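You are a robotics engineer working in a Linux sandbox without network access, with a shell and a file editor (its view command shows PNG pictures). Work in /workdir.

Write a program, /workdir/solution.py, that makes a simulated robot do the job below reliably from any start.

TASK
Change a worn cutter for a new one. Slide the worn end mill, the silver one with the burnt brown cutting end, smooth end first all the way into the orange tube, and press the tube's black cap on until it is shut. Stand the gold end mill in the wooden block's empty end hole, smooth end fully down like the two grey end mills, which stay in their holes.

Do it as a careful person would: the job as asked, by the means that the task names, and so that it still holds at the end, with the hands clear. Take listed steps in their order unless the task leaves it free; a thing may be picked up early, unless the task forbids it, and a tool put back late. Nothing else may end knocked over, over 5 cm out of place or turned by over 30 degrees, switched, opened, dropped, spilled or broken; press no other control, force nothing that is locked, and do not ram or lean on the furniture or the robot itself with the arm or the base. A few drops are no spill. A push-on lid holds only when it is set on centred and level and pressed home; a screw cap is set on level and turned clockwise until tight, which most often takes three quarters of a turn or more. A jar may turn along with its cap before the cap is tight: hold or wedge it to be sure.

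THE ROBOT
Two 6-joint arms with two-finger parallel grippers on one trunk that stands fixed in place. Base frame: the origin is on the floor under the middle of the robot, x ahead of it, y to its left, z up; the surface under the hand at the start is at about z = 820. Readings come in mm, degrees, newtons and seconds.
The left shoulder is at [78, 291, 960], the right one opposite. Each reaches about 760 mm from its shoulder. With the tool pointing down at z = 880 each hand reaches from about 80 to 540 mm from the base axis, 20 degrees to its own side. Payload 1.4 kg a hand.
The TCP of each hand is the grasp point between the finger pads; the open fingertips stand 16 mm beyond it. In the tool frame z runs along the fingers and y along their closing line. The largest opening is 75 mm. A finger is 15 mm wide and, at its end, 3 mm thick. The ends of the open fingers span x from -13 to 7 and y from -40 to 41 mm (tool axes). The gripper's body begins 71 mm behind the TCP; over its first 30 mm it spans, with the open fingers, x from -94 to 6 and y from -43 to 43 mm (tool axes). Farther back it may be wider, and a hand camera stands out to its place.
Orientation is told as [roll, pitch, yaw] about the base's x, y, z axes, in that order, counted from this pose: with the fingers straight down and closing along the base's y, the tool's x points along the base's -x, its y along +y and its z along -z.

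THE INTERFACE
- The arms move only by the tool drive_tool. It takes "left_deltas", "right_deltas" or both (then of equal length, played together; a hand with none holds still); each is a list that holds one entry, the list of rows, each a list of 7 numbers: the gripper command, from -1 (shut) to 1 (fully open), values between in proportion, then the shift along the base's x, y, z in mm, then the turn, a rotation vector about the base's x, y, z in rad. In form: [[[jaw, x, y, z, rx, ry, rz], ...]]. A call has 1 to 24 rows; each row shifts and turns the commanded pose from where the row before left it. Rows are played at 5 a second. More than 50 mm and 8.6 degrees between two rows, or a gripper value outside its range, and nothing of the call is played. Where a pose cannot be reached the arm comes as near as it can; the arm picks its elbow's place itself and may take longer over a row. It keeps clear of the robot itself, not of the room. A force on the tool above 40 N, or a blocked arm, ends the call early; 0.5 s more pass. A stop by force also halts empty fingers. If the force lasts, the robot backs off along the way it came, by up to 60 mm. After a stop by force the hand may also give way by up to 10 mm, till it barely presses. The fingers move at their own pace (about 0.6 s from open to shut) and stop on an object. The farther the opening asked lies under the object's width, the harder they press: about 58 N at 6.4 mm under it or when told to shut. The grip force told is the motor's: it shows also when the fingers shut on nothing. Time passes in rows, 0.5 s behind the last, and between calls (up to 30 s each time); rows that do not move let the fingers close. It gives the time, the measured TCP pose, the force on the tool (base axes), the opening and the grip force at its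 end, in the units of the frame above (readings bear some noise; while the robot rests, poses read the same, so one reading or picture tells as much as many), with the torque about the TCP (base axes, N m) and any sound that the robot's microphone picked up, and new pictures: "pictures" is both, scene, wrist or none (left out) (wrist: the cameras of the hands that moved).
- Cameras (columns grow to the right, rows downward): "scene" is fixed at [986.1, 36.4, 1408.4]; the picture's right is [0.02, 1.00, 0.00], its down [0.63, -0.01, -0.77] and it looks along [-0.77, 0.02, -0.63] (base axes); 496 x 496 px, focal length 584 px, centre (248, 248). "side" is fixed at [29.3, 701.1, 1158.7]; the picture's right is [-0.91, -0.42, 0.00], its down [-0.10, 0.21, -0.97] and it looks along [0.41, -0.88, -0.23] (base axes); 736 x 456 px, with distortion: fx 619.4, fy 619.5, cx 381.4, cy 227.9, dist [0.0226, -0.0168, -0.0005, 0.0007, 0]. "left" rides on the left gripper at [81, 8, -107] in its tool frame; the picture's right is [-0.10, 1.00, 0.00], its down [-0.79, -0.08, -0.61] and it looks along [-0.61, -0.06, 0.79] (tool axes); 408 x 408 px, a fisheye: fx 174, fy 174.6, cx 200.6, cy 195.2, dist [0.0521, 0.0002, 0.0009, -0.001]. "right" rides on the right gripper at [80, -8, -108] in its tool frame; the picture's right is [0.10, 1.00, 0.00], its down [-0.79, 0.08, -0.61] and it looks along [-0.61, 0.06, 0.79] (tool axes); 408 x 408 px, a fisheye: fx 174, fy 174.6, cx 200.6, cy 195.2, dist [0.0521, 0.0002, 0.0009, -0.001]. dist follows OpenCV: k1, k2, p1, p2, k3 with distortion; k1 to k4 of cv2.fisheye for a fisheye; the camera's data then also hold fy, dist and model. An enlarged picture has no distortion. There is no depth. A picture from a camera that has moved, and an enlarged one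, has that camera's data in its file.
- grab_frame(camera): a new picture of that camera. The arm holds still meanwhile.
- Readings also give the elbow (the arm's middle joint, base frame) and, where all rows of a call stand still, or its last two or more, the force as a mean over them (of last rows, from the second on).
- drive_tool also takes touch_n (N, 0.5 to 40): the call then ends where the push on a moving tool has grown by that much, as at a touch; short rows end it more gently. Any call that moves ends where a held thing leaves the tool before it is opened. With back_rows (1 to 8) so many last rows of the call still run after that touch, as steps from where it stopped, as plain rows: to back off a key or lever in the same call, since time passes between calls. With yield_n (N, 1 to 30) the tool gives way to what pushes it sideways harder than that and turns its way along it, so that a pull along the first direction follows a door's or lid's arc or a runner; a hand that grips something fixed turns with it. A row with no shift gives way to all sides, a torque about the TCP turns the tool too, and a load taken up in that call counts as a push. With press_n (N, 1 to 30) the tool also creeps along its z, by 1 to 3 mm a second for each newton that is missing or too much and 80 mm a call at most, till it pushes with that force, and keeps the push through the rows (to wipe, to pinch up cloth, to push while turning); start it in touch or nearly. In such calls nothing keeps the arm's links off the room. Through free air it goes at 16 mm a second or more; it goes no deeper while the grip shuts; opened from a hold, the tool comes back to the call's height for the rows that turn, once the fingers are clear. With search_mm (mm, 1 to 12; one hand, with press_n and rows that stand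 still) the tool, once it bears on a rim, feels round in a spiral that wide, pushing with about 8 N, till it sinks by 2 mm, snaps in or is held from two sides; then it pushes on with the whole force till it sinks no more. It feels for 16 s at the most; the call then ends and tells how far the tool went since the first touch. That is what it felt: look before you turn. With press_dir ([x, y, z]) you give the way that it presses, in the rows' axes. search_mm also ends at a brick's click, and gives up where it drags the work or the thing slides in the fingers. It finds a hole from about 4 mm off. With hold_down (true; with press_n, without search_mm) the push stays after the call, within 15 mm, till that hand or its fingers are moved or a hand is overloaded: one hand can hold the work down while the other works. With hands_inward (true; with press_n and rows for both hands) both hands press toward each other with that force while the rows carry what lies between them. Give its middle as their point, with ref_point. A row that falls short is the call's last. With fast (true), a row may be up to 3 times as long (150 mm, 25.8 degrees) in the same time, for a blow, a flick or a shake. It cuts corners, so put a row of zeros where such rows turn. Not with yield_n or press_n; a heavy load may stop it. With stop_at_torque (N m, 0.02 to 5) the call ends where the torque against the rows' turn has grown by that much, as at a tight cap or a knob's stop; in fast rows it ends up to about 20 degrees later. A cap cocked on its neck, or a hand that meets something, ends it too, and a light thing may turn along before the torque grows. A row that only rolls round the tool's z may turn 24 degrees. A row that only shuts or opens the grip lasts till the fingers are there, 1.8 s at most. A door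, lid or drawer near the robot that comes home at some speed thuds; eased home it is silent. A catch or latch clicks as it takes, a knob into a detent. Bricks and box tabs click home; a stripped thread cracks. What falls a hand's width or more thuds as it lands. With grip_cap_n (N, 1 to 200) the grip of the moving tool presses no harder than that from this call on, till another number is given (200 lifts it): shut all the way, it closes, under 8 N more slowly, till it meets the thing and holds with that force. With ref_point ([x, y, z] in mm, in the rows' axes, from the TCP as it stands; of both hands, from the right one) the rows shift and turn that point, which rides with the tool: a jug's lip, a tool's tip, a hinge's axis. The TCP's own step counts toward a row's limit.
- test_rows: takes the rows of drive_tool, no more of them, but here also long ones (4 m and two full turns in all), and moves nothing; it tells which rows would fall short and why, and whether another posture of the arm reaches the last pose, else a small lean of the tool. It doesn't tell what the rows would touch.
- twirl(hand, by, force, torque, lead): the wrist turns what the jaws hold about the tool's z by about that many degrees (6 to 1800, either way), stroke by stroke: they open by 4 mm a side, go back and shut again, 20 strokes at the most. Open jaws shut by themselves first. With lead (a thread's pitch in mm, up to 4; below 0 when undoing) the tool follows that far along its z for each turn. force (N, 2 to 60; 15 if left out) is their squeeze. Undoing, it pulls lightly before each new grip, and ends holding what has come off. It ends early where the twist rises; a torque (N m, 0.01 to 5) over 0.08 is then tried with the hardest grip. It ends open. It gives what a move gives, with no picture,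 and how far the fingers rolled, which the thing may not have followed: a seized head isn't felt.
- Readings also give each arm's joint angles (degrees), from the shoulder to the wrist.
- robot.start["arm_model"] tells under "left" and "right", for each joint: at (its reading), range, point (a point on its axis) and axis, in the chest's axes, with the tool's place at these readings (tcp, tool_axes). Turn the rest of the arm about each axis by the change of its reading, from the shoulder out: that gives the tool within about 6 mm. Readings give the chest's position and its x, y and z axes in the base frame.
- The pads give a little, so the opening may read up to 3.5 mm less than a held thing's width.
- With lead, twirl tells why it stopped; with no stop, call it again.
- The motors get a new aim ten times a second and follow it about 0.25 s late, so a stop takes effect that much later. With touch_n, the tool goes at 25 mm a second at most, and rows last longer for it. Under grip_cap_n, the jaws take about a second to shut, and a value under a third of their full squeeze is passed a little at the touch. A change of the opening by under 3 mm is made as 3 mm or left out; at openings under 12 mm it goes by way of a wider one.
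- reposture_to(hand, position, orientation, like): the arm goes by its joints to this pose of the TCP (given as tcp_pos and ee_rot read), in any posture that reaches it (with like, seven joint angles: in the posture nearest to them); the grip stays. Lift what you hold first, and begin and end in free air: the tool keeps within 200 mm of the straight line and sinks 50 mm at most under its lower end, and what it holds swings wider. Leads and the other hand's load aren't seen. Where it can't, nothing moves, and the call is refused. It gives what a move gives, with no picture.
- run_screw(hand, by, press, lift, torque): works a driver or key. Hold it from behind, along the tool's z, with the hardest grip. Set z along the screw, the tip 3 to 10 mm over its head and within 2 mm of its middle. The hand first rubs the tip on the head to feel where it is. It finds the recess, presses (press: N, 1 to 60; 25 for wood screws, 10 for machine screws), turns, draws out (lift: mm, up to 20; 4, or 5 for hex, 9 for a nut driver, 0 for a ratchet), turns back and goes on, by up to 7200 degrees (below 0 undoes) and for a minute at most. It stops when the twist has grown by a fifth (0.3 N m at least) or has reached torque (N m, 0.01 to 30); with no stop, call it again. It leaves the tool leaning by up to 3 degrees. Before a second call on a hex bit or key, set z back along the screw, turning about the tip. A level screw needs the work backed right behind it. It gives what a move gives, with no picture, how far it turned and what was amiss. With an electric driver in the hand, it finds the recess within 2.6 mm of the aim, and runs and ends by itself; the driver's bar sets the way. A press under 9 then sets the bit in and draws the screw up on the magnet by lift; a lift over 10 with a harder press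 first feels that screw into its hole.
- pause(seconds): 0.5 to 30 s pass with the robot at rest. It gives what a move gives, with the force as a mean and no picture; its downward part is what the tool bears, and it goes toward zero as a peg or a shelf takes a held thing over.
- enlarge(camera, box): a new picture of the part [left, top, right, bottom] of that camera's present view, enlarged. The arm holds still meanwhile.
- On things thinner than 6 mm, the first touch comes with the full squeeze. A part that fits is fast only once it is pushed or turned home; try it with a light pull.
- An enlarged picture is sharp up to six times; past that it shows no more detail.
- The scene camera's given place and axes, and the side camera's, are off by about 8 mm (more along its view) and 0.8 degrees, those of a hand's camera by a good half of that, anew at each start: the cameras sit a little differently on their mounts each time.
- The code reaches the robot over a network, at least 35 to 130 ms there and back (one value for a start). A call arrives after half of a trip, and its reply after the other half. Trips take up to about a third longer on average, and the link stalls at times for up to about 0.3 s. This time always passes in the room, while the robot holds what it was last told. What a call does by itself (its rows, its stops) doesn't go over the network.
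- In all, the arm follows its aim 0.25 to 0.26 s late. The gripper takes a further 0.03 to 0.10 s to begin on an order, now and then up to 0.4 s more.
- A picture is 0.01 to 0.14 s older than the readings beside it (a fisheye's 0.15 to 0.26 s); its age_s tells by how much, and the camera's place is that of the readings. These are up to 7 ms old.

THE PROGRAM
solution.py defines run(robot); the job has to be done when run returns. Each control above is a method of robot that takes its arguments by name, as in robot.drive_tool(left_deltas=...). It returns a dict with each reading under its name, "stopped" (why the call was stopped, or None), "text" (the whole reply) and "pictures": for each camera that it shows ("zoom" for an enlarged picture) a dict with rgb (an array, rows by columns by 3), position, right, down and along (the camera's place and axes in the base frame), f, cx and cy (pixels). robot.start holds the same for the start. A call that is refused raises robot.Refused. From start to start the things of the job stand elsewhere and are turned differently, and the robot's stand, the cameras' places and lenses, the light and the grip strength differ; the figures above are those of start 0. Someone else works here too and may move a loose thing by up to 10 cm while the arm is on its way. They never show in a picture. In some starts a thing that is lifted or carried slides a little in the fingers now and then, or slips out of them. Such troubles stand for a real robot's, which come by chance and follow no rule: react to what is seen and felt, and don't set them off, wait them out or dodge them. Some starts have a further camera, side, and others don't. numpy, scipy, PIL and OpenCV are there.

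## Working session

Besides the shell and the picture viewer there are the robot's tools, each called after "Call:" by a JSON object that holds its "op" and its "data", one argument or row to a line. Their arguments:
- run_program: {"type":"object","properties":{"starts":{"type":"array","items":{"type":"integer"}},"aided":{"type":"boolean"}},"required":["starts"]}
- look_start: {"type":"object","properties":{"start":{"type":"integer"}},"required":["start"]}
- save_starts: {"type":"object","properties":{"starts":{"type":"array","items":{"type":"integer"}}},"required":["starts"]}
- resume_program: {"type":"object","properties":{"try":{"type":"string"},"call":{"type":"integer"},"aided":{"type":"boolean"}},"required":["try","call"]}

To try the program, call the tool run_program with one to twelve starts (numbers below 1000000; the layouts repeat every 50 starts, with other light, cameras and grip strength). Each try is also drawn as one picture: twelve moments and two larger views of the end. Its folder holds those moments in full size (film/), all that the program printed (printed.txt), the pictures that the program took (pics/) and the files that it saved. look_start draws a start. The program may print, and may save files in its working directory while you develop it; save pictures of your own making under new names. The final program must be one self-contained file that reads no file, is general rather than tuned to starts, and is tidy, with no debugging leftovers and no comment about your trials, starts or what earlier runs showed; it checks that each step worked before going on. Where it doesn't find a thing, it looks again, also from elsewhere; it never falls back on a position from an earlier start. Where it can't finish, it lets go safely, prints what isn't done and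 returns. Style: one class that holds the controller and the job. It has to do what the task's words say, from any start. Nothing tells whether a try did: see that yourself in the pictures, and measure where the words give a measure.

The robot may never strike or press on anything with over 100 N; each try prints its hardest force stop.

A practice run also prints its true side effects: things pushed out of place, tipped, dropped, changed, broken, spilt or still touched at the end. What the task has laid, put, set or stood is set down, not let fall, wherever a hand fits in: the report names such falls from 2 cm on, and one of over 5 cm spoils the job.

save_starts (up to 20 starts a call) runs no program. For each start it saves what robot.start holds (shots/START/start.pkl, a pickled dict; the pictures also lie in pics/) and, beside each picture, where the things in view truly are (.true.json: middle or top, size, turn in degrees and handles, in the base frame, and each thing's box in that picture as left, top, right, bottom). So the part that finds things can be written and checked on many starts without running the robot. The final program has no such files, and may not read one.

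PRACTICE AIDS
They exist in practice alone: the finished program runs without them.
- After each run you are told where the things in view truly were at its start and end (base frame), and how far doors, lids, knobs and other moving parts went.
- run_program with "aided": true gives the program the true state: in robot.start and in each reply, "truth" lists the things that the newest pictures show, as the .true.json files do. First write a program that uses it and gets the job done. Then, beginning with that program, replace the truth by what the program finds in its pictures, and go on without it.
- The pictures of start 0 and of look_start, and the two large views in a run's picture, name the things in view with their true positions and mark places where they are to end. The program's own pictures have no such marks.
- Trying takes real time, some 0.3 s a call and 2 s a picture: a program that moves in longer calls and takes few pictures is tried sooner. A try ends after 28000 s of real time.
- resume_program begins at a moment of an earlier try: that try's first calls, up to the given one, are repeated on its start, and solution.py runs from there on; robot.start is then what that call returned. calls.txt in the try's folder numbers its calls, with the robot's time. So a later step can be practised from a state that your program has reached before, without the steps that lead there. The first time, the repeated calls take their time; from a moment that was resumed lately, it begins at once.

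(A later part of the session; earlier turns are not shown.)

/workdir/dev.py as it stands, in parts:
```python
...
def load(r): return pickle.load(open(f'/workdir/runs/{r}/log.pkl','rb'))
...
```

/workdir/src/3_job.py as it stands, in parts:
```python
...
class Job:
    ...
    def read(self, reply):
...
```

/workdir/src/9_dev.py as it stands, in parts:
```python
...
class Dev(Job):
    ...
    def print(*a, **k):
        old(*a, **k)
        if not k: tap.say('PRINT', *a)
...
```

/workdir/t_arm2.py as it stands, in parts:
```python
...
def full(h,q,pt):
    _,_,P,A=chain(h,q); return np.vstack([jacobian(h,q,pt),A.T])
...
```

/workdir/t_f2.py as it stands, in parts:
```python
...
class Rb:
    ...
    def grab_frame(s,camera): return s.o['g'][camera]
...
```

Call:
{"op": "run_program", "data": {
  "starts": [40,41,42,43,44,45,46,47,48,49]
}}

```text
start 40: the program ran to its end; ended at 551 s after 290 calls; force stops 0; side effects: none; picture: runs/053_start40/film.png
truly, at the start (base frame, mm): worn 12 mm end mill middle [394.0, 50.0, 826.0], turned -90.0 degrees; tube top [441.0, -112.0, 824.0], turned 9.0 degrees; end mill tube middle [441.0, -112.0, 866.0], turned 9.0 degrees; 12 mm end mill middle [509.0, 100.0, 826.0], turned -90.0 degrees; fourth block hole top [670.0, 13.0, 828.0], turned -90.0 degrees; tool holder middle [412.0, 453.0, 1087.0], turned -90.0 degrees; tool holder middle [499.0, 461.0, 1082.0], turned -90.0 degrees; tube cap middle [410.0, -40.0, 829.0], turned -90.0 degrees; tool holder middle [604.0, 467.0, 1090.0], turned -90.0 degrees; collet middle [676.0, -190.0, 844.0], turned -90.0 degrees; collet middle [676.0, -242.0, 844.0], turned -90.0 degrees; collet middle [676.0, -294.0, 844.0], turned -90.0 degrees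; collet nut middle [670.0, 270.0, 927.0], turned -90.0 degrees
truly, at the end (base frame, mm): worn 12 mm end mill middle [441.0, -116.0, 865.0], turned 133.0 degrees; tube top [440.0, -115.0, 824.0], turned 14.0 degrees; end mill tube middle [440.0, -115.0, 866.0], turned 14.0 degrees; 12 mm end mill middle [672.0, 14.0, 869.0], turned -167.0 degrees; fourth block hole top [671.0, 13.0, 828.0], turned -90.0 degrees; tube cap middle [440.0, -115.0, 906.0], turned -35.0 degrees; tool holder middle [412.0, 453.0, 1087.0], turned -90.0 degrees; 12 mm end mill middle [670.0, 127.0, 869.0], turned -90.0 degrees; 12 mm end mill middle [671.0, 51.0, 869.0], turned -50.0 degrees; collet nut middle [670.0, 270.0, 927.0], turned -90.0 degrees; tool holder middle [499.0, 461.0, 1082.0], turned -90.0 degrees; end mill block middle [671.0, 70.0, 838.0], turned -90.0 degrees; collet chuck middle [670.0, 270.0, 882.0], turned -90.0 degrees
truly, parts that move: bench scale tare button slides from 0 (shut) to 2 (open) mm: -0 at the start, -0 to -0 on the way, -0 at the end
Done.

start 41: the program ran to its end; ended at 481 s after 267 calls; force stops 0; side effects: none; picture: runs/053_start41/film.png
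truly, at the start (base frame, mm): worn 12 mm end mill middle [344.0, 100.0, 826.0], turned -90.0 degrees; tube top [423.0, -2.0, 824.0], turned 3.0 degrees; end mill tube middle [423.0, -2.0, 866.0], turned 3.0 degrees; 12 mm end mill middle [459.0, 150.0, 826.0], turned -90.0 degrees; fourth block hole top [620.0, 63.0, 828.0], turned -90.0 degrees; tube cap middle [360.0, 10.0, 829.0], turned -90.0 degrees; 12 mm end mill middle [620.0, 177.0, 869.0], turned -90.0 degrees; 12 mm end mill middle [620.0, 101.0, 869.0], turned -50.0 degrees; end mill block middle [620.0, 120.0, 838.0], turned -90.0 degrees; collet nut middle [620.0, 320.0, 927.0], turned -90.0 degrees; collet chuck middle [620.0, 320.0, 882.0], turned -90.0 degrees; tool holder middle [449.0, 511.0, 1082.0], turned -90.0 degrees; collet middle [626.0, -140.0, 844.0], turned -90.0 degrees; collet middle [626.0, -192.0, 844.0], turned -90.0 degrees; collet middle [626.0, -244.0, 844.0], turned -90.0 degrees; collet tray middle [650.0, -190.0, 829.0], turned -88.0 degrees
truly, at the end (base frame, mm): worn 12 mm end mill middle [424.0, -2.0, 865.0], turned 142.0 degrees; tube top [422.0, -1.0, 824.0], turned 3.0 degrees; end mill tube middle [422.0, -1.0, 866.0], turned 3.0 degrees; 12 mm end mill middle [623.0, 64.0, 869.0], turned 138.0 degrees; fourth block hole top [622.0, 63.0, 828.0], turned -89.0 degrees
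truly, parts that move: bench scale tare button slides from 0 (shut) to 2 (open) mm: -0 at the start, -0 to -0 on the way, -0 at the end; measure button slides from 0 (shut) to 4 (open) mm: -0 at the start, -0 to -0 on the way, -0 at the end; runout button slides from 0 (shut) to 4 (open) mm: -0 at the start, -0 to -0 on the way, -0 at the end; main switch turns from 0 (shut) to 90 (open) degrees: 90 at the start, 90 to 90 on the way, 90 at the end; clamp switch turns from 0 (shut) to 90 (open) degrees: 0 at the start, 0 to 0 on the way, 0 at the end
Done.

start 42: the program ran to its end; ended at 562 s after 319 calls; force stops 0; side effects: none; picture: runs/053_start42/film.png
truly, at the start (base frame, mm): worn 12 mm end mill middle [443.0, 0.0, 826.0], turned -90.0 degrees; tube top [428.0, -150.0, 824.0], turned 136.0 degrees; end mill tube middle [428.0, -150.0, 866.0], turned 136.0 degrees; 12 mm end mill middle [559.0, 50.0, 826.0], turned -90.0 degrees; fourth block hole top [720.0, -37.0, 828.0], turned -90.0 degrees; tube cap middle [460.0, -90.0, 829.0], turned -90.0 degrees; tool holder middle [462.0, 403.0, 1087.0], turned -90.0 degrees; tool holder middle [549.0, 411.0, 1082.0], turned -90.0 degrees
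truly, at the end (base frame, mm): worn 12 mm end mill middle [424.0, -151.0, 865.0], turned 126.0 degrees; tube top [425.0, -149.0, 824.0], turned 136.0 degrees; end mill tube middle [425.0, -149.0, 866.0], turned 136.0 degrees; 12 mm end mill middle [720.0, -36.0, 869.0], turned -119.0 degrees; fourth block hole top [720.0, -37.0, 828.0], turned -90.0 degrees; tool holder middle [549.0, 411.0, 1082.0], turned -90.0 degrees; tube cap middle [425.0, -149.0, 906.0], turned -64.0 degrees
truly, parts that move: bench scale tare button slides from 0 (shut) to 2 (open) mm: -0 at the start, -0 to -0 on the way, -0 at the end
Setback: the fingers have lost the gold.
Done.

start 43: the program ran to its end; ended at 473 s after 272 calls; force stops 0; side effects: none; picture: runs/053_start43/film.png
truly, at the start (base frame, mm): worn 12 mm end mill middle [394.0, 100.0, 826.0], turned -90.0 degrees; tube top [522.0, 63.0, 824.0], turned -2.0 degrees; end mill tube middle [522.0, 63.0, 866.0], turned -2.0 degrees; 12 mm end mill middle [509.0, 150.0, 826.0], turned -90.0 degrees; fourth block hole top [670.0, 63.0, 828.0], turned -90.0 degrees; tube cap middle [410.0, 10.0, 829.0], turned -90.0 degrees; tool holder middle [412.0, 503.0, 1087.0], turned -90.0 degrees; tool holder middle [499.0, 511.0, 1082.0], turned -90.0 degrees; 12 mm end mill middle [670.0, 177.0, 869.0], turned -90.0 degrees; 12 mm end mill middle [670.0, 101.0, 869.0], turned -50.0 degrees; collet nut middle [670.0, 320.0, 927.0], turned -90.0 degrees; end mill block middle [670.0, 120.0, 838.0], turned -90.0 degrees; collet chuck middle [670.0, 320.0, 882.0], turned -90.0 degrees
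truly, at the end (base frame, mm): worn 12 mm end mill middle [520.0, 62.0, 865.0], turned 143.0 degrees; tube top [521.0, 63.0, 824.0], turned -2.0 degrees; end mill tube middle [521.0, 63.0, 866.0], turned -2.0 degrees; 12 mm end mill middle [669.0, 63.0, 869.0], turned 83.0 degrees; fourth block hole top [670.0, 63.0, 828.0], turned -90.0 degrees; tool holder middle [412.0, 503.0, 1087.0], turned -90.0 degrees; tool holder middle [499.0, 511.0, 1082.0], turned -90.0 degrees; tool holder middle [604.0, 517.0, 1090.0], turned -90.0 degrees
truly, parts that move: bench scale tare button slides from 0 (shut) to 2 (open) mm: -0 at the start, -0 to -0 on the way, -0 at the end; main switch turns from 0 (shut) to 90 (open) degrees: 90 at the start, 90 to 90 on the way, 90 at the end
Done.

start 44: the program ran to its end; ended at 470 s after 278 calls; force stops 0; side effects: none; picture: runs/053_start44/film.png
truly, at the start (base frame, mm): worn 12 mm end mill middle [444.0, 50.0, 826.0], turned -90.0 degrees; tube top [526.0, -133.0, 824.0], turned 171.0 degrees; end mill tube middle [526.0, -133.0, 866.0], turned 171.0 degrees; 12 mm end mill middle [559.0, 100.0, 826.0], turned -90.0 degrees; fourth block hole top [720.0, 13.0, 828.0], turned -90.0 degrees; tool holder middle [462.0, 453.0, 1087.0], turned -90.0 degrees; tool holder middle [549.0, 461.0, 1082.0], turned -90.0 degrees; tube cap middle [460.0, -40.0, 829.0], turned -90.0 degrees; tool holder middle [654.0, 467.0, 1090.0], turned -90.0 degrees
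truly, at the end (base frame, mm): worn 12 mm end mill middle [523.0, -135.0, 865.0], turned 126.0 degrees; tube top [524.0, -133.0, 824.0], turned 171.0 degrees; end mill tube middle [524.0, -133.0, 866.0], turned 171.0 degrees; 12 mm end mill middle [718.0, 14.0, 869.0], turned 62.0 degrees; fourth block hole top [719.0, 13.0, 828.0], turned -90.0 degrees; tool holder middle [462.0, 453.0, 1087.0], turned -90.0 degrees; tool holder middle [549.0, 461.0, 1082.0], turned -90.0 degrees
truly, parts that move: bench scale tare button slides from 0 (shut) to 2 (open) mm: -0 at the start, -0 to -0 on the way, -0 at the end
Done.

start 45: the program ran to its end; ended at 453 s after 276 calls; force stops 0; side effects: none; picture: runs/053_start45/film.png
truly, at the start (base frame, mm): worn 12 mm end mill middle [393.0, 0.0, 826.0], turned -90.0 degrees; tube top [461.0, -198.0, 824.0], turned 21.0 degrees; end mill tube middle [461.0, -198.0, 866.0], turned 21.0 degrees; 12 mm end mill middle [509.0, 50.0, 826.0], turned -90.0 degrees; fourth block hole top [670.0, -37.0, 828.0], turned -90.0 degrees; tube cap middle [410.0, -90.0, 829.0], turned -90.0 degrees; tool holder middle [412.0, 403.0, 1087.0], turned -90.0 degrees; collet middle [676.0, -240.0, 844.0], turned -90.0 degrees; collet middle [676.0, -292.0, 844.0], turned -90.0 degrees; tool holder middle [499.0, 411.0, 1082.0], turned -90.0 degrees; collet middle [676.0, -344.0, 844.0], turned -90.0 degrees; collet tray middle [700.0, -290.0, 829.0], turned -88.0 degrees; 12 mm end mill middle [670.0, 77.0, 869.0], turned -90.0 degrees; 12 mm end mill middle [670.0, 1.0, 869.0], turned -50.0 degrees; collet nut middle [670.0, 220.0, 927.0], turned -90.0 degrees; collet middle [726.0, -240.0, 844.0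], turned -90.0 degrees
truly, at the end (base frame, mm): worn 12 mm end mill middle [458.0, -198.0, 865.0], turned 82.0 degrees; tube top [459.0, -198.0, 824.0], turned 21.0 degrees; end mill tube middle [459.0, -198.0, 866.0], turned 21.0 degrees; 12 mm end mill middle [670.0, -38.0, 869.0], turned 160.0 degrees; fourth block hole top [670.0, -37.0, 828.0], turned -90.0 degrees; tool holder middle [412.0, 403.0, 1087.0], turned -90.0 degrees; tool holder middle [499.0, 411.0, 1082.0], turned -90.0 degrees; tube cap middle [459.0, -198.0, 906.0], turned -108.0 degrees; tool holder middle [604.0, 417.0, 1090.0], turned -90.0 degrees
truly, parts that move: bench scale tare button slides from 0 (shut) to 2 (open) mm: -0 at the start, -0 to -0 on the way, -0 at the end
Done.

start 46: the program ran to its end; ended at 498 s after 279 calls; force stops 0; side effects: none; picture: runs/053_start46/film.png
truly, at the start (base frame, mm): worn 12 mm end mill middle [443.0, 0.0, 826.0], turned -90.0 degrees; tube top [413.0, -55.0, 824.0], turned -45.0 degrees; end mill tube middle [413.0, -55.0, 866.0], turned -45.0 degrees; 12 mm end mill middle [559.0, 50.0, 826.0], turned -90.0 degrees; fourth block hole top [720.0, -37.0, 828.0], turned -90.0 degrees; tube cap middle [460.0, -90.0, 829.0], turned -90.0 degrees; tool holder middle [462.0, 403.0, 1087.0], turned -90.0 degrees; tool holder middle [549.0, 411.0, 1082.0], turned -90.0 degrees
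truly, at the end (base frame, mm): worn 12 mm end mill middle [409.0, -56.0, 865.0], turned 60.0 degrees; tube top [411.0, -57.0, 824.0], turned -45.0 degrees; end mill tube middle [411.0, -57.0, 866.0], turned -45.0 degrees; 12 mm end mill middle [721.0, -36.0, 869.0], turned 102.0 degrees; fourth block hole top [720.0, -37.0, 828.0], turned -90.0 degrees; tube cap middle [411.0, -57.0, 906.0], turned -160.0 degrees; tool holder middle [462.0, 403.0, 1087.0], turned -90.0 degrees; tool holder middle [549.0, 411.0, 1082.0], turned -90.0 degrees; collet nut middle [720.0, 220.0, 927.0], turned -90.0 degrees; 12 mm end mill middle [720.0, 77.0, 869.0], turned -90.0 degrees; collet chuck middle [720.0, 220.0, 882.0], turned -90.0 degrees; 12 mm end mill middle [720.0, 1.0, 869.0], turned -50.0 degrees; end mill block middle [720.0, 20.0, 838.0], turned -90.0 degrees; tool holder middle [654.0, 417.0, 1090.0], turned -90.0 degrees
truly, parts that move: bench scale tare button slides from 0 (shut) to 2 (open) mm: -0 at the start, -0 to -0 on the way, -0 at the end
Done.

start 47: the program ran to its end; ended at 448 s after 255 calls; force stops 0; side effects: none; picture: runs/053_start47/film.png
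truly, at the start (base frame, mm): worn 12 mm end mill middle [344.0, 50.0, 826.0], turned -90.0 degrees; tube top [500.0, -14.0, 824.0], turned -102.0 degrees; end mill tube middle [500.0, -14.0, 866.0], turned -102.0 degrees; 12 mm end mill middle [459.0, 100.0, 826.0], turned -90.0 degrees; fourth block hole top [620.0, 13.0, 828.0], turned -90.0 degrees; tube cap middle [360.0, -40.0, 829.0], turned -90.0 degrees; tool holder middle [362.0, 453.0, 1087.0], turned -90.0 degrees; 12 mm end mill middle [620.0, 127.0, 869.0], turned -90.0 degrees; 12 mm end mill middle [620.0, 51.0, 869.0], turned -50.0 degrees; end mill block middle [620.0, 70.0, 838.0], turned -90.0 degrees; collet nut middle [620.0, 270.0, 927.0], turned -90.0 degrees; collet middle [626.0, -190.0, 844.0], turned -90.0 degrees; tool holder middle [449.0, 461.0, 1082.0], turned -90.0 degrees; collet chuck middle [620.0, 270.0, 882.0], turned -90.0 degrees; collet middle [626.0, -242.0, 844.0], turned -90.0 degrees
truly, at the end (base frame, mm): worn 12 mm end mill middle [498.0, -17.0, 865.0], turned 137.0 degrees; tube top [499.0, -15.0, 824.0], turned -102.0 degrees; end mill tube middle [499.0, -15.0, 866.0], turned -102.0 degrees; 12 mm end mill middle [620.0, 12.0, 869.0], turned 134.0 degrees; fourth block hole top [620.0, 13.0, 828.0], turned -90.0 degrees; tool holder middle [362.0, 453.0, 1087.0], turned -90.0 degrees; tool holder middle [449.0, 461.0, 1082.0], turned -90.0 degrees; tool holder middle [554.0, 467.0, 1090.0], turned -90.0 degrees
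truly, parts that move: bench scale tare button slides from 0 (shut) to 2 (open) mm: -0 at the start, -0 to -0 on the way, -0 at the end; measure button slides from 0 (shut) to 4 (open) mm: -0 at the start, -0 to -0 on the way, -0 at the end; runout button slides from 0 (shut) to 4 (open) mm: -0 at the start, -0 to -0 on the way, -0 at the end; cool button slides from 0 (shut) to 4 (open) mm: -0 at the start, -0 to -0 on the way, -0 at the end
Done.

start 48: the program ran to its end; ended at 617 s after 331 calls; force stops 0; side effects: none; picture: runs/053_start48/film.png
truly, at the start (base frame, mm): worn 12 mm end mill middle [393.0, 0.0, 826.0], turned -90.0 degrees; tube top [566.0, 9.0, 824.0], turned 28.0 degrees; end mill tube middle [566.0, 9.0, 866.0], turned 28.0 degrees; 12 mm end mill middle [509.0, 50.0, 826.0], turned -90.0 degrees; fourth block hole top [670.0, -37.0, 828.0], turned -90.0 degrees; tube cap middle [410.0, -90.0, 829.0], turned -90.0 degrees; tool holder middle [412.0, 403.0, 1087.0], turned -90.0 degrees; tool holder middle [499.0, 411.0, 1082.0], turned -90.0 degrees; collet middle [676.0, -240.0, 844.0], turned -90.0 degrees; 12 mm end mill middle [670.0, 1.0, 869.0], turned -50.0 degrees; collet middle [676.0, -292.0, 844.0], turned -90.0 degrees; 12 mm end mill middle [670.0, 77.0, 869.0], turned -90.0 degrees; collet nut middle [670.0, 220.0, 927.0], turned -90.0 degrees
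truly, at the end (base frame, mm): worn 12 mm end mill middle [563.0, 8.0, 865.0], turned 135.0 degrees; tube top [564.0, 10.0, 824.0], turned 28.0 degrees; end mill tube middle [564.0, 10.0, 866.0], turned 28.0 degrees; 12 mm end mill middle [669.0, -36.0, 869.0], turned 39.0 degrees; fourth block hole top [670.0, -37.0, 828.0], turned -90.0 degrees; tool holder middle [412.0, 403.0, 1087.0], turned -90.0 degrees; tool holder middle [499.0, 411.0, 1082.0], turned -90.0 degrees; tool holder middle [604.0, 417.0, 1090.0], turned -90.0 degrees
truly, parts that move: bench scale tare button slides from 0 (shut) to 2 (open) mm: -0 at the start, -0 to -0 on the way, -0 at the end
Setback: the cap cannot be brought to the tube.
Done.

start 49: the program ran to its end; ended at 480 s after 288 calls; force stops 0; side effects: none; picture: runs/053_start49/film.png
truly, at the start (base frame, mm): worn 12 mm end mill middle [443.0, 0.0, 826.0], turned -90.0 degrees; tube top [498.0, -221.0, 824.0], turned -140.0 degrees; end mill tube middle [498.0, -221.0, 866.0], turned -140.0 degrees; 12 mm end mill middle [559.0, 50.0, 826.0], turned -90.0 degrees; fourth block hole top [720.0, -37.0, 828.0], turned -90.0 degrees; tool holder middle [462.0, 403.0, 1087.0], turned -90.0 degrees; tool holder middle [549.0, 411.0, 1082.0], turned -90.0 degrees; tube cap middle [460.0, -90.0, 829.0], turned -90.0 degrees; tool holder middle [654.0, 417.0, 1090.0], turned -90.0 degrees; collet nut middle [720.0, 220.0, 927.0], turned -90.0 degrees; collet chuck middle [720.0, 220.0, 882.0], turned -90.0 degrees
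truly, at the end (base frame, mm): worn 12 mm end mill middle [495.0, -222.0, 865.0], turned 115.0 degrees; tube top [497.0, -221.0, 824.0], turned -141.0 degrees; end mill tube middle [497.0, -221.0, 866.0], turned -141.0 degrees; 12 mm end mill middle [720.0, -37.0, 869.0], turned 116.0 degrees; fourth block hole top [720.0, -37.0, 828.0], turned -90.0 degrees; tool holder middle [462.0, 403.0, 1087.0], turned -90.0 degrees; tool holder middle [549.0, 411.0, 1082.0], turned -90.0 degrees; tube cap middle [497.0, -221.0, 906.0], turned -110.0 degrees
truly, parts that move: bench scale tare button slides from 0 (shut) to 2 (open) mm: -0 at the start, -0 to -0 on the way, -0 at the end; measure button slides from 0 (shut) to 4 (open) mm: -0 at the start, -0 to -0 on the way, -0 at the end
Done.
```

```bash
cd /workdir && ls runs/053_start41/film; ls runs/053_start41/pics/*.png | tail -14 | xargs -n1 basename | tr '\n' ' '; ls runs/053_start41/pics/*.png | wc -l; tail -5 runs/053_start41/calls.txt
```

```text
00_0s.png
01_19s.png
02_54s.png
03_77s.png
04_98s.png
05_143s.png
06_177s.png
07_246s.png
08_290s.png
09_339s.png
10_462s.png
11_481s.png
251_zoom.png 253_zoom.png 254_zoom.png 255_zoom.png 260_zoom.png 261_zoom.png 262_zoom.png 279_zoom.png 280_zoom.png 281_zoom.png 294_zoom.png 295_zoom.png 296_zoom.png 303_scene.png 94
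263 471.9 s reposture_to
264 477.4 s drive_tool
265 480.0 s drive_tool
266 480.8 s reposture_to
267 481.0 s grab_frame
```

View /workdir/runs/053_start48/film.png

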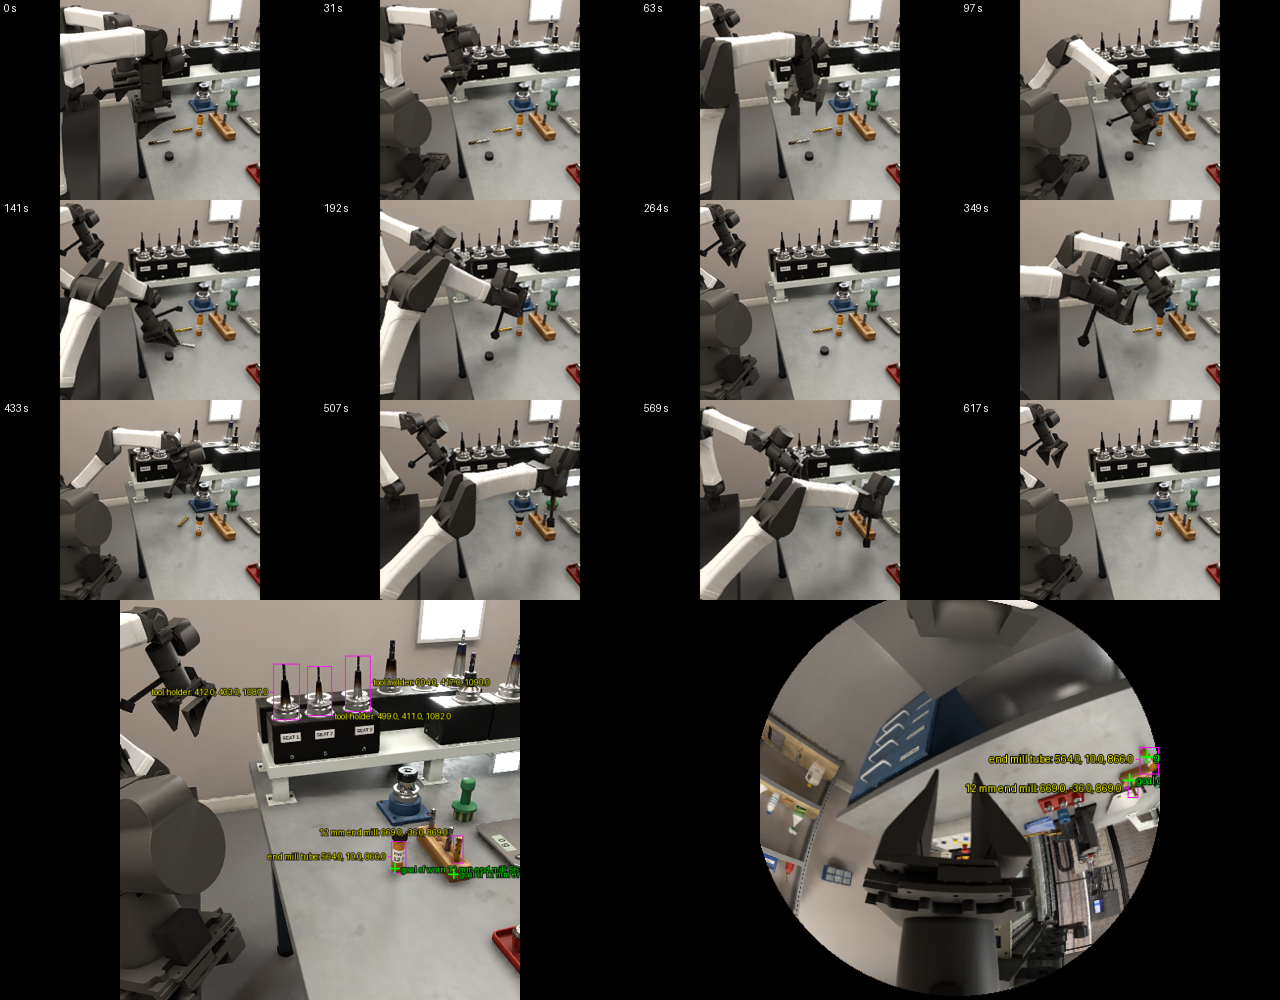

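```bash
cd /workdir && cat runs/053_start41/pics/296_zoom.json | head -c 600; echo; cat > chk.py <<'E'
import glob,json,cv2,numpy as np,sys
TUBE={40:(440,-115),41:(422,-1),42:(425,-149),43:(521,63),44:(524,-133),45:(459,-198),46:(411,-57),47:(499,-15),48:(564,10),49:(497,-221)}
GOLD={40:(672,14),41:(623,64),42:(720,-36),43:(669,63),44:(718,14),45:(670,-38),46:(721,-36),47:(620,12),48:(669,-36),49:(720,-37)}
def aimed(J,p):
    d=np.array(p)-J['position']; z=d@J['along']; u=J['cx']+J['f']*(d@J['right'])/z; v=J['cy']+J['f']*(d@J['down'])/z
    return z>0 and 130<u<366 and 130<v<366
rows=[[],[],[]]
for s in range(40,50):
    Z=[(f,json.load(open(f[:-3]+'json'))) for f in sorted(glob.glob(f'runs/053_start{s}/pics/*zoom.png'))]
    Z=[(f,J.get('camera',J) if isinstance(J.get('camera'),dict) else J) for f,J in Z]
    sc=[(f,J) for f,J in Z if J['position'][2]>1300 and J['position'][0]>850]
    cap=[f for f,J in sc if aimed(J,(*TUBE[s],877))][-1]; gold=[f for f,J in Z if aimed(J,(*GOLD[s],871)) and J['position'][0]<850][-1]
    worn=[f for f,J in sc if aimed(J,(*TUBE[s],930))]
    print(s,cap[-12:],gold[-12:],[w[-12:-9] for w in worn])
    for r,f in zip(rows,(cap,gold)):
        im=cv2.imread(f); im=im[:,98:398]; im=cv2.resize(im,(200,330),interpolation=cv2.INTER_AREA); cv2.putText(im,str(s),(4,20),0,.7,(0,255,0),2); r.append(im)
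cv2.imwrite('a.png',np.vstack([np.hstack(rows[0][:5]),np.hstack(rows[0][5:])])); cv2.imwrite('b.png',np.vstack([np.hstack(rows[1][:5]),np.hstack(rows[1][5:])]))
E
python3 chk.py
```

```text
{"position": [1099.9, 83.7, 1807.4], "right": [-0.0288, 0.9996, 0.0], "down": [0.7636, 0.022, -0.6453], "along": [-0.645, -0.0186, -0.7639], "f": 3673.5, "cx": 301.9, "cy": -587.7, "age_s": 0.019}
40 204_zoom.png 316_zoom.png ['107', '111', '118', '162', '168', '176']
41 197_zoom.png 294_zoom.png ['014', '015', '104', '109', '113', '166', '170', '197']
42 212_zoom.png 346_zoom.png ['109', '114', '169', '175', '184']
43 220_zoom.png 302_zoom.png ['015', '109', '114', '166', '172', '179', '190', '220']
44 221_zoom.png 305_zoom.png ['128', '133', '182', '187', '193']
45 214_zoom.png 303_zoom.png ['114', '118', '122', '171', '175', '183']
46 204_zoom.png 304_zoom.png ['100', '105', '109', '161', '165', '174']
47 199_zoom.png 281_zoom.png ['108', '113', '118', '163', '169']Traceback (most recent call last):
  File "/workdir/chk.py", line 12, in <module>
    cap=[f for f,J in sc if aimed(J,(*TUBE[s],877))][-1]; gold=[f for f,J in Z if aimed(J,(*GOLD[s],871)) and J['position'][0]<850][-1]
        ~~~~~~~~~~~~~~~~~~~~~~~~~~~~~~~~~~~~~~~~~~~~^^^^
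IndexError: list index out of range
```

```bash
cd /workdir && python3 - <<'E'
s=open('chk.py').read()
s=s.replace("sc=[(f,J) for f,J in Z if J['position'][2]>1300 and J['position'][0]>850]","import collections; P=collections.Counter(tuple(J['position']) for f,J in Z if J['position'][2]>1200).most_common(1)[0][0]; sc=[(f,J) for f,J in Z if tuple(J['position'])==P]")
s=s.replace("and J['position'][0]<850","and J['position'][2]<1200").replace("print(s,","print(s,P,")
open('chk.py','w').write(s)
E
python3 chk.py
```

```text
40 (961.9, 241.0, 1546.8) 204_zoom.png 316_zoom.png ['107', '111', '118', '162', '168', '176']
41 (1099.9, 83.7, 1807.4) 197_zoom.png 294_zoom.png ['014', '015', '104', '109', '113', '166', '170', '197']
42 (1028.7, -111.3, 1480.4) 212_zoom.png 346_zoom.png ['109', '114', '169', '175', '184']
43 (913.7, -68.0, 1537.8) 220_zoom.png 302_zoom.png ['015', '109', '114', '166', '172', '179', '190', '220']
44 (1106.2, 264.6, 1459.0) 221_zoom.png 305_zoom.png ['128', '133', '182', '187', '193']
45 (885.8, 209.1, 1499.6) 214_zoom.png 303_zoom.png ['114', '118', '122', '171', '175', '183']
46 (1071.0, -59.2, 1431.3) 204_zoom.png 304_zoom.png ['100', '105', '109', '161', '165', '174']
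47 (934.3, -285.1, 1379.2) 199_zoom.png 281_zoom.png ['108', '113', '118', '163', '169']
48 (247.6, -656.2, 1386.6) 249_zoom.png 361_zoom.png ['111', '116', '193', '200', '219']
49 (898.5, 116.5, 1606.7) 234_zoom.png 318_zoom.png ['014', '109', '115', '119', '169', '173', '182', '199', '208', '234']
```

View /workdir/a.png

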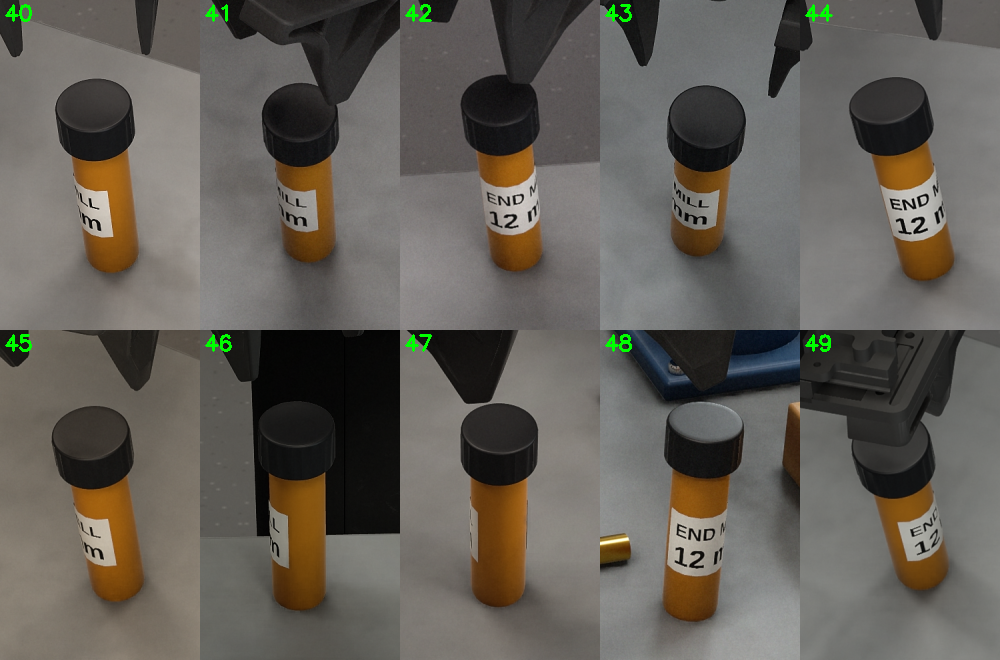

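View /workdir/b.png

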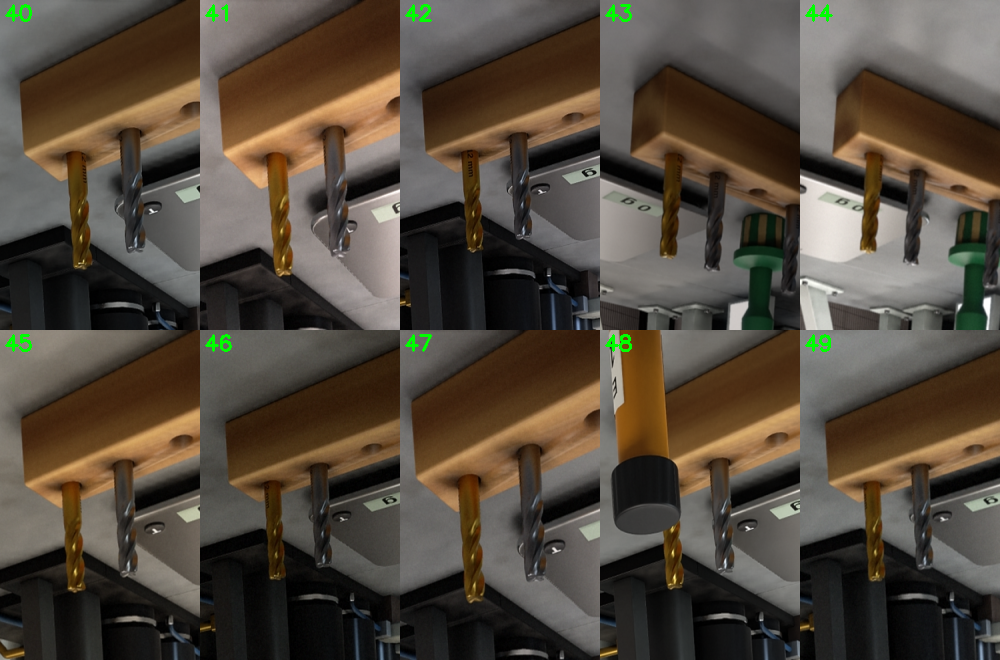

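```bash
cd /workdir && python3 - <<'E'
import cv2,numpy as np
P={40:111,41:109,42:109,43:109,44:128,45:118,46:105,47:113,48:111,49:115}
r=[]
for s,n in P.items():
    im=cv2.resize(cv2.imread(f'runs/053_start{s}/pics/{n}_zoom.png')[:,98:398],(200,330),interpolation=cv2.INTER_AREA); cv2.putText(im,str(s),(4,20),0,.7,(0,255,0),2); r.append(im)
cv2.imwrite('a.png',np.vstack([np.hstack(r[:5]),np.hstack(r[5:])]))
E
cp solution.py old/solution_final.py; cat > solution.py <<'E'
def run(robot):
    for cam in ('scene', 'left', 'right'):
        print(cam, [(t['centre'], t.get('tilt')) for t in robot.grab_frame(camera=cam)['truth'] if t['name'] == 'tube cap'])
E
```

```text
(no output)
```

View /workdir/a.png

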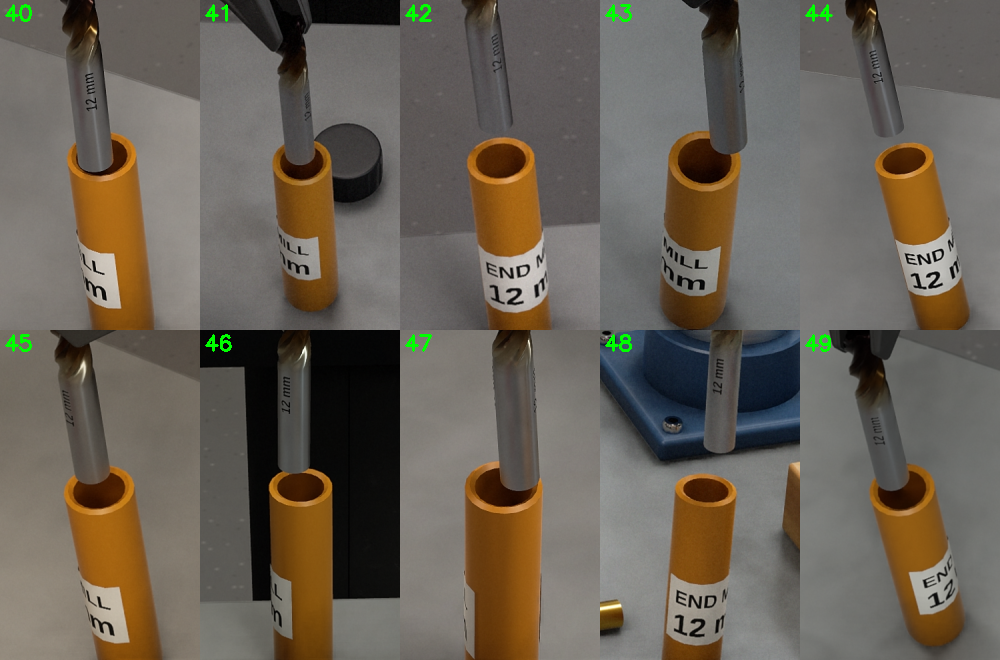

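Call:
{"op": "resume_program", "data": {
  "try": "053_start41",
  "call": 267,
  "aided": true
}}

```text
start 41: the program ran to its end; ended at 481 s after 3 calls; force stops 0; side effects: none; picture: runs/054_start41/film.png
truly, at the start (base frame, mm): worn 12 mm end mill middle [344.0, 100.0, 826.0], turned -90.0 degrees; tube top [423.0, -2.0, 824.0], turned 3.0 degrees; end mill tube middle [423.0, -2.0, 866.0], turned 3.0 degrees; 12 mm end mill middle [459.0, 150.0, 826.0], turned -90.0 degrees; fourth block hole top [620.0, 63.0, 828.0], turned -90.0 degrees; tube cap middle [360.0, 10.0, 829.0], turned -90.0 degrees; 12 mm end mill middle [620.0, 177.0, 869.0], turned -90.0 degrees; 12 mm end mill middle [620.0, 101.0, 869.0], turned -50.0 degrees; end mill block middle [620.0, 120.0, 838.0], turned -90.0 degrees; collet nut middle [620.0, 320.0, 927.0], turned -90.0 degrees; collet chuck middle [620.0, 320.0, 882.0], turned -90.0 degrees; tool holder middle [449.0, 511.0, 1082.0], turned -90.0 degrees; collet middle [626.0, -140.0, 844.0], turned -90.0 degrees; collet middle [626.0, -192.0, 844.0], turned -90.0 degrees; collet middle [626.0, -244.0, 844.0], turned -90.0 degrees; collet tray middle [650.0, -190.0, 829.0], turned -88.0 degrees
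truly, at the end (base frame, mm): worn 12 mm end mill middle [424.0, -2.0, 865.0], turned 142.0 degrees; tube top [422.0, -1.0, 824.0], turned 3.0 degrees; end mill tube middle [422.0, -1.0, 866.0], turned 3.0 degrees; 12 mm end mill middle [623.0, 64.0, 869.0], turned 138.0 degrees; fourth block hole top [622.0, 63.0, 828.0], turned -89.0 degrees; tool holder middle [362.0, 503.0, 1087.0], turned -90.0 degrees; tool holder middle [449.0, 511.0, 1082.0], turned -90.0 degrees
truly, parts that move: bench scale tare button slides from 0 (shut) to 2 (open) mm: -0 at the start, -0 to -0 on the way, -0 at the end; measure button slides from 0 (shut) to 4 (open) mm: -0 at the start, -0 to -0 on the way, -0 at the end; runout button slides from 0 (shut) to 4 (open) mm: -0 at the start, -0 to -0 on the way, -0 at the end; cool button slides from 0 (shut) to 4 (open) mm: -0 at the start, -0 to -0 on the way, -0 at the end; main switch turns from 0 (shut) to 90 (open) degrees: 90 at the start, 90 to 90 on the way, 90 at the end; print button slides from 0 (shut) to 4 (open) mm: -0 at the start, -0 to -0 on the way, -0 at the end
scene []
left []
right []
```

Call:
{"op": "resume_program", "data": {
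  "try": "053_start43",
  "call": 272,
  "aided": true
}}

```text
start 43: the program ran to its end; ended at 474 s after 3 calls; force stops 0; side effects: none; picture: runs/055_start43/film.png
truly, at the start (base frame, mm): worn 12 mm end mill middle [394.0, 100.0, 826.0], turned -90.0 degrees; tube top [522.0, 63.0, 824.0], turned -2.0 degrees; end mill tube middle [522.0, 63.0, 866.0], turned -2.0 degrees; 12 mm end mill middle [509.0, 150.0, 826.0], turned -90.0 degrees; fourth block hole top [670.0, 63.0, 828.0], turned -90.0 degrees; tube cap middle [410.0, 10.0, 829.0], turned -90.0 degrees; tool holder middle [412.0, 503.0, 1087.0], turned -90.0 degrees; tool holder middle [499.0, 511.0, 1082.0], turned -90.0 degrees; 12 mm end mill middle [670.0, 177.0, 869.0], turned -90.0 degrees; 12 mm end mill middle [670.0, 101.0, 869.0], turned -50.0 degrees; collet nut middle [670.0, 320.0, 927.0], turned -90.0 degrees; end mill block middle [670.0, 120.0, 838.0], turned -90.0 degrees; collet chuck middle [670.0, 320.0, 882.0], turned -90.0 degrees
truly, at the end (base frame, mm): worn 12 mm end mill middle [520.0, 62.0, 865.0], turned 143.0 degrees; tube top [521.0, 63.0, 824.0], turned -2.0 degrees; end mill tube middle [521.0, 63.0, 866.0], turned -2.0 degrees; 12 mm end mill middle [669.0, 63.0, 869.0], turned 83.0 degrees; fourth block hole top [670.0, 63.0, 828.0], turned -90.0 degrees; tool holder middle [412.0, 503.0, 1087.0], turned -90.0 degrees; tool holder middle [499.0, 511.0, 1082.0], turned -90.0 degrees; tool holder middle [604.0, 517.0, 1090.0], turned -90.0 degrees
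truly, parts that move: bench scale tare button slides from 0 (shut) to 2 (open) mm: -0 at the start, -0 to -0 on the way, -0 at the end; measure button slides from 0 (shut) to 4 (open) mm: -0 at the start, -0 to -0 on the way, -0 at the end; runout button slides from 0 (shut) to 4 (open) mm: -0 at the start, -0 to -0 on the way, -0 at the end; cool button slides from 0 (shut) to 4 (open) mm: -0 at the start, -0 to -0 on the way, -0 at the end; main switch turns from 0 (shut) to 90 (open) degrees: 90 at the start, 90 to 90 on the way, 90 at the end
scene []
left []
right []
```

Call:
{"op": "resume_program", "data": {
  "try": "053_start44",
  "call": 278,
  "aided": true
}}

```text
start 44: the program ran to its end; ended at 470 s after 3 calls; force stops 0; side effects: none; picture: runs/056_start44/film.png
truly, at the start (base frame, mm): worn 12 mm end mill middle [444.0, 50.0, 826.0], turned -90.0 degrees; tube top [526.0, -133.0, 824.0], turned 171.0 degrees; end mill tube middle [526.0, -133.0, 866.0], turned 171.0 degrees; 12 mm end mill middle [559.0, 100.0, 826.0], turned -90.0 degrees; fourth block hole top [720.0, 13.0, 828.0], turned -90.0 degrees; tool holder middle [462.0, 453.0, 1087.0], turned -90.0 degrees; tool holder middle [549.0, 461.0, 1082.0], turned -90.0 degrees; tube cap middle [460.0, -40.0, 829.0], turned -90.0 degrees; tool holder middle [654.0, 467.0, 1090.0], turned -90.0 degrees
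truly, at the end (base frame, mm): worn 12 mm end mill middle [523.0, -135.0, 865.0], turned 126.0 degrees; tube top [524.0, -133.0, 824.0], turned 171.0 degrees; end mill tube middle [524.0, -133.0, 866.0], turned 171.0 degrees; 12 mm end mill middle [718.0, 14.0, 869.0], turned 62.0 degrees; fourth block hole top [719.0, 13.0, 828.0], turned -90.0 degrees; tool holder middle [462.0, 453.0, 1087.0], turned -90.0 degrees; tool holder middle [549.0, 461.0, 1082.0], turned -90.0 degrees
truly, parts that move: bench scale tare button slides from 0 (shut) to 2 (open) mm: -0 at the start, -0 to -0 on the way, -0 at the end; measure button slides from 0 (shut) to 4 (open) mm: -0 at the start, -0 to -0 on the way, -0 at the end
scene []
left []
right []
```

Call:
{"op": "resume_program", "data": {
  "try": "053_start47",
  "call": 255,
  "aided": true
}}

```text
start 47: the program ran to its end; ended at 448 s after 3 calls; force stops 0; side effects: none; picture: runs/057_start47/film.png
truly, at the start (base frame, mm): worn 12 mm end mill middle [344.0, 50.0, 826.0], turned -90.0 degrees; tube top [500.0, -14.0, 824.0], turned -102.0 degrees; end mill tube middle [500.0, -14.0, 866.0], turned -102.0 degrees; 12 mm end mill middle [459.0, 100.0, 826.0], turned -90.0 degrees; fourth block hole top [620.0, 13.0, 828.0], turned -90.0 degrees; tube cap middle [360.0, -40.0, 829.0], turned -90.0 degrees; tool holder middle [362.0, 453.0, 1087.0], turned -90.0 degrees; 12 mm end mill middle [620.0, 127.0, 869.0], turned -90.0 degrees; 12 mm end mill middle [620.0, 51.0, 869.0], turned -50.0 degrees; end mill block middle [620.0, 70.0, 838.0], turned -90.0 degrees; collet nut middle [620.0, 270.0, 927.0], turned -90.0 degrees; collet middle [626.0, -190.0, 844.0], turned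 -90.0 degrees; tool holder middle [449.0, 461.0, 1082.0], turned -90.0 degrees; collet chuck middle [620.0, 270.0, 882.0], turned -90.0 degrees; collet middle [626.0, -242.0, 844.0], turned -90.0 degrees
truly, at the end (base frame, mm): worn 12 mm end mill middle [498.0, -17.0, 865.0], turned 137.0 degrees; tube top [499.0, -15.0, 824.0], turned -102.0 degrees; end mill tube middle [499.0, -15.0, 866.0], turned -102.0 degrees; 12 mm end mill middle [620.0, 12.0, 869.0], turned 134.0 degrees; fourth block hole top [620.0, 13.0, 828.0], turned -90.0 degrees; tool holder middle [362.0, 453.0, 1087.0], turned -90.0 degrees; tool holder middle [449.0, 461.0, 1082.0], turned -90.0 degrees; tool holder middle [554.0, 467.0, 1090.0], turned -90.0 degrees
truly, parts that move: bench scale tare button slides from 0 (shut) to 2 (open) mm: -0 at the start, -0 to -0 on the way, -0 at the end; measure button slides from 0 (shut) to 4 (open) mm: -0 at the start, -0 to -0 on the way, -0 at the end; runout button slides from 0 (shut) to 4 (open) mm: -0 at the start, -0 to -0 on the way, -0 at the end; cool button slides from 0 (shut) to 4 (open) mm: -0 at the start, -0 to -0 on the way, -0 at the end
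scene []
left []
right []
```

Call:
{"op": "resume_program", "data": {
  "try": "053_start48",
  "call": 331,
  "aided": true
}}

```text
start 48: the program ran to its end; ended at 617 s after 3 calls; force stops 0; side effects: none; picture: runs/058_start48/film.png
truly, at the start (base frame, mm): worn 12 mm end mill middle [393.0, 0.0, 826.0], turned -90.0 degrees; tube top [566.0, 9.0, 824.0], turned 28.0 degrees; end mill tube middle [566.0, 9.0, 866.0], turned 28.0 degrees; 12 mm end mill middle [509.0, 50.0, 826.0], turned -90.0 degrees; fourth block hole top [670.0, -37.0, 828.0], turned -90.0 degrees; tube cap middle [410.0, -90.0, 829.0], turned -90.0 degrees; tool holder middle [412.0, 403.0, 1087.0], turned -90.0 degrees; tool holder middle [499.0, 411.0, 1082.0], turned -90.0 degrees; collet middle [676.0, -240.0, 844.0], turned -90.0 degrees; 12 mm end mill middle [670.0, 1.0, 869.0], turned -50.0 degrees; collet middle [676.0, -292.0, 844.0], turned -90.0 degrees; 12 mm end mill middle [670.0, 77.0, 869.0], turned -90.0 degrees; collet nut middle [670.0, 220.0, 927.0], turned -90.0 degrees
truly, at the end (base frame, mm): worn 12 mm end mill middle [563.0, 8.0, 865.0], turned 135.0 degrees; tube top [564.0, 10.0, 824.0], turned 28.0 degrees; end mill tube middle [564.0, 10.0, 866.0], turned 28.0 degrees; 12 mm end mill middle [669.0, -36.0, 869.0], turned 39.0 degrees; fourth block hole top [670.0, -37.0, 828.0], turned -90.0 degrees; tool holder middle [412.0, 403.0, 1087.0], turned -90.0 degrees; tool holder middle [499.0, 411.0, 1082.0], turned -90.0 degrees; tool holder middle [604.0, 417.0, 1090.0], turned -90.0 degrees
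truly, parts that move: bench scale tare button slides from 0 (shut) to 2 (open) mm: -0 at the start, -0 to -0 on the way, -0 at the end
scene []
left []
right []
```

```bash
cd /workdir && cp old/solution_final.py solution.py && cmp solution.py runs/053_start40/solution.py && echo "solution.py is the tested file" && wc -l solution.py
```

```text
solution.py is the tested file
1680 solution.py
```

```bash
cd /workdir && cat > chk2.py <<'E'
import json,cv2,numpy as np
from scipy.optimize import minimize
from scipy.ndimage import map_coordinates,gaussian_filter
TUBE={40:(440,-115,204),41:(422,-1,197),42:(425,-149,212),43:(521,63,220),44:(524,-133,221),45:(459,-198,214),46:(411,-57,204),47:(499,-15,199),48:(564,10,249),49:(497,-221,234)}
for s,(x,y,n) in TUBE.items():
    f=f'runs/053_start{s}/pics/{n}_zoom'; J=json.load(open(f+'.json')); im=cv2.imread(f+'.png').astype(float)
    warm=gaussian_filter((im[...,2]-im[...,0])/(im.sum(2)+30),0.7); A=np.array([J['right'],J['down'],J['along']]); eye=np.array(J['position'])
    a0=np.arctan2(*(eye[:2]-[x,y])[::-1])
    def px(P): v=(P-eye)@A.T; return np.c_[J['cx']+J['f']*v[:,0]/v[:,2],J['cy']+J['f']*v[:,1]/v[:,2]]
    def ring(r,z,a): return np.c_[x+r*np.cos(a0+a),y+r*np.sin(a0+a),np.full(len(a),z)]
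    def val(P,d): q=px(P)+d; return map_coordinates(warm,[q[:,1],q[:,0]],order=1,mode='nearest')
    a=np.radians(np.linspace(-35,35,15)); b=a*0.7
    def side(r,sg): return np.vstack([ring(r,z,np.array([sg*np.pi/2])) for z in (826,830,834,838,876,880)])
    def score(d): return (val(ring(11.9,821.2,a),d)-val(ring(11.9,818.8,a),d)).mean()+sum((val(side(11.1,g),d)-val(side(12.7,g),d)).mean() for g in(1,-1))
    d=max(((i,j) for i in range(-70,71,2) for j in range(-70,71,2)),key=score); d=minimize(lambda d:-score(d),d,method='Nelder-Mead').x
    zs=np.arange(888,912,.1); e=[(val(ring(16,z-1,b),d)-val(ring(16,z+1,b),d)).mean() for z in zs]
    print(s,'cap middle z = %.1f'%(zs[np.argmax(e)]+9),'(listed 906)' if s in(40,42,45,46,49) else '')
E
python3 chk2.py; cmp solution.py runs/053_start49/solution.py && echo tested file in place
```

```text
40 cap middle z = 907.2 (listed 906)
41 cap middle z = 906.4 
42 cap middle z = 905.7 (listed 906)
43 cap middle z = 907.3 
44 cap middle z = 905.3 
45 cap middle z = 907.0 (listed 906)
46 cap middle z = 907.4 (listed 906)
47 cap middle z = 906.2 
48 cap middle z = 905.7 
49 cap middle z = 907.8 (listed 906)
tested file in place
```

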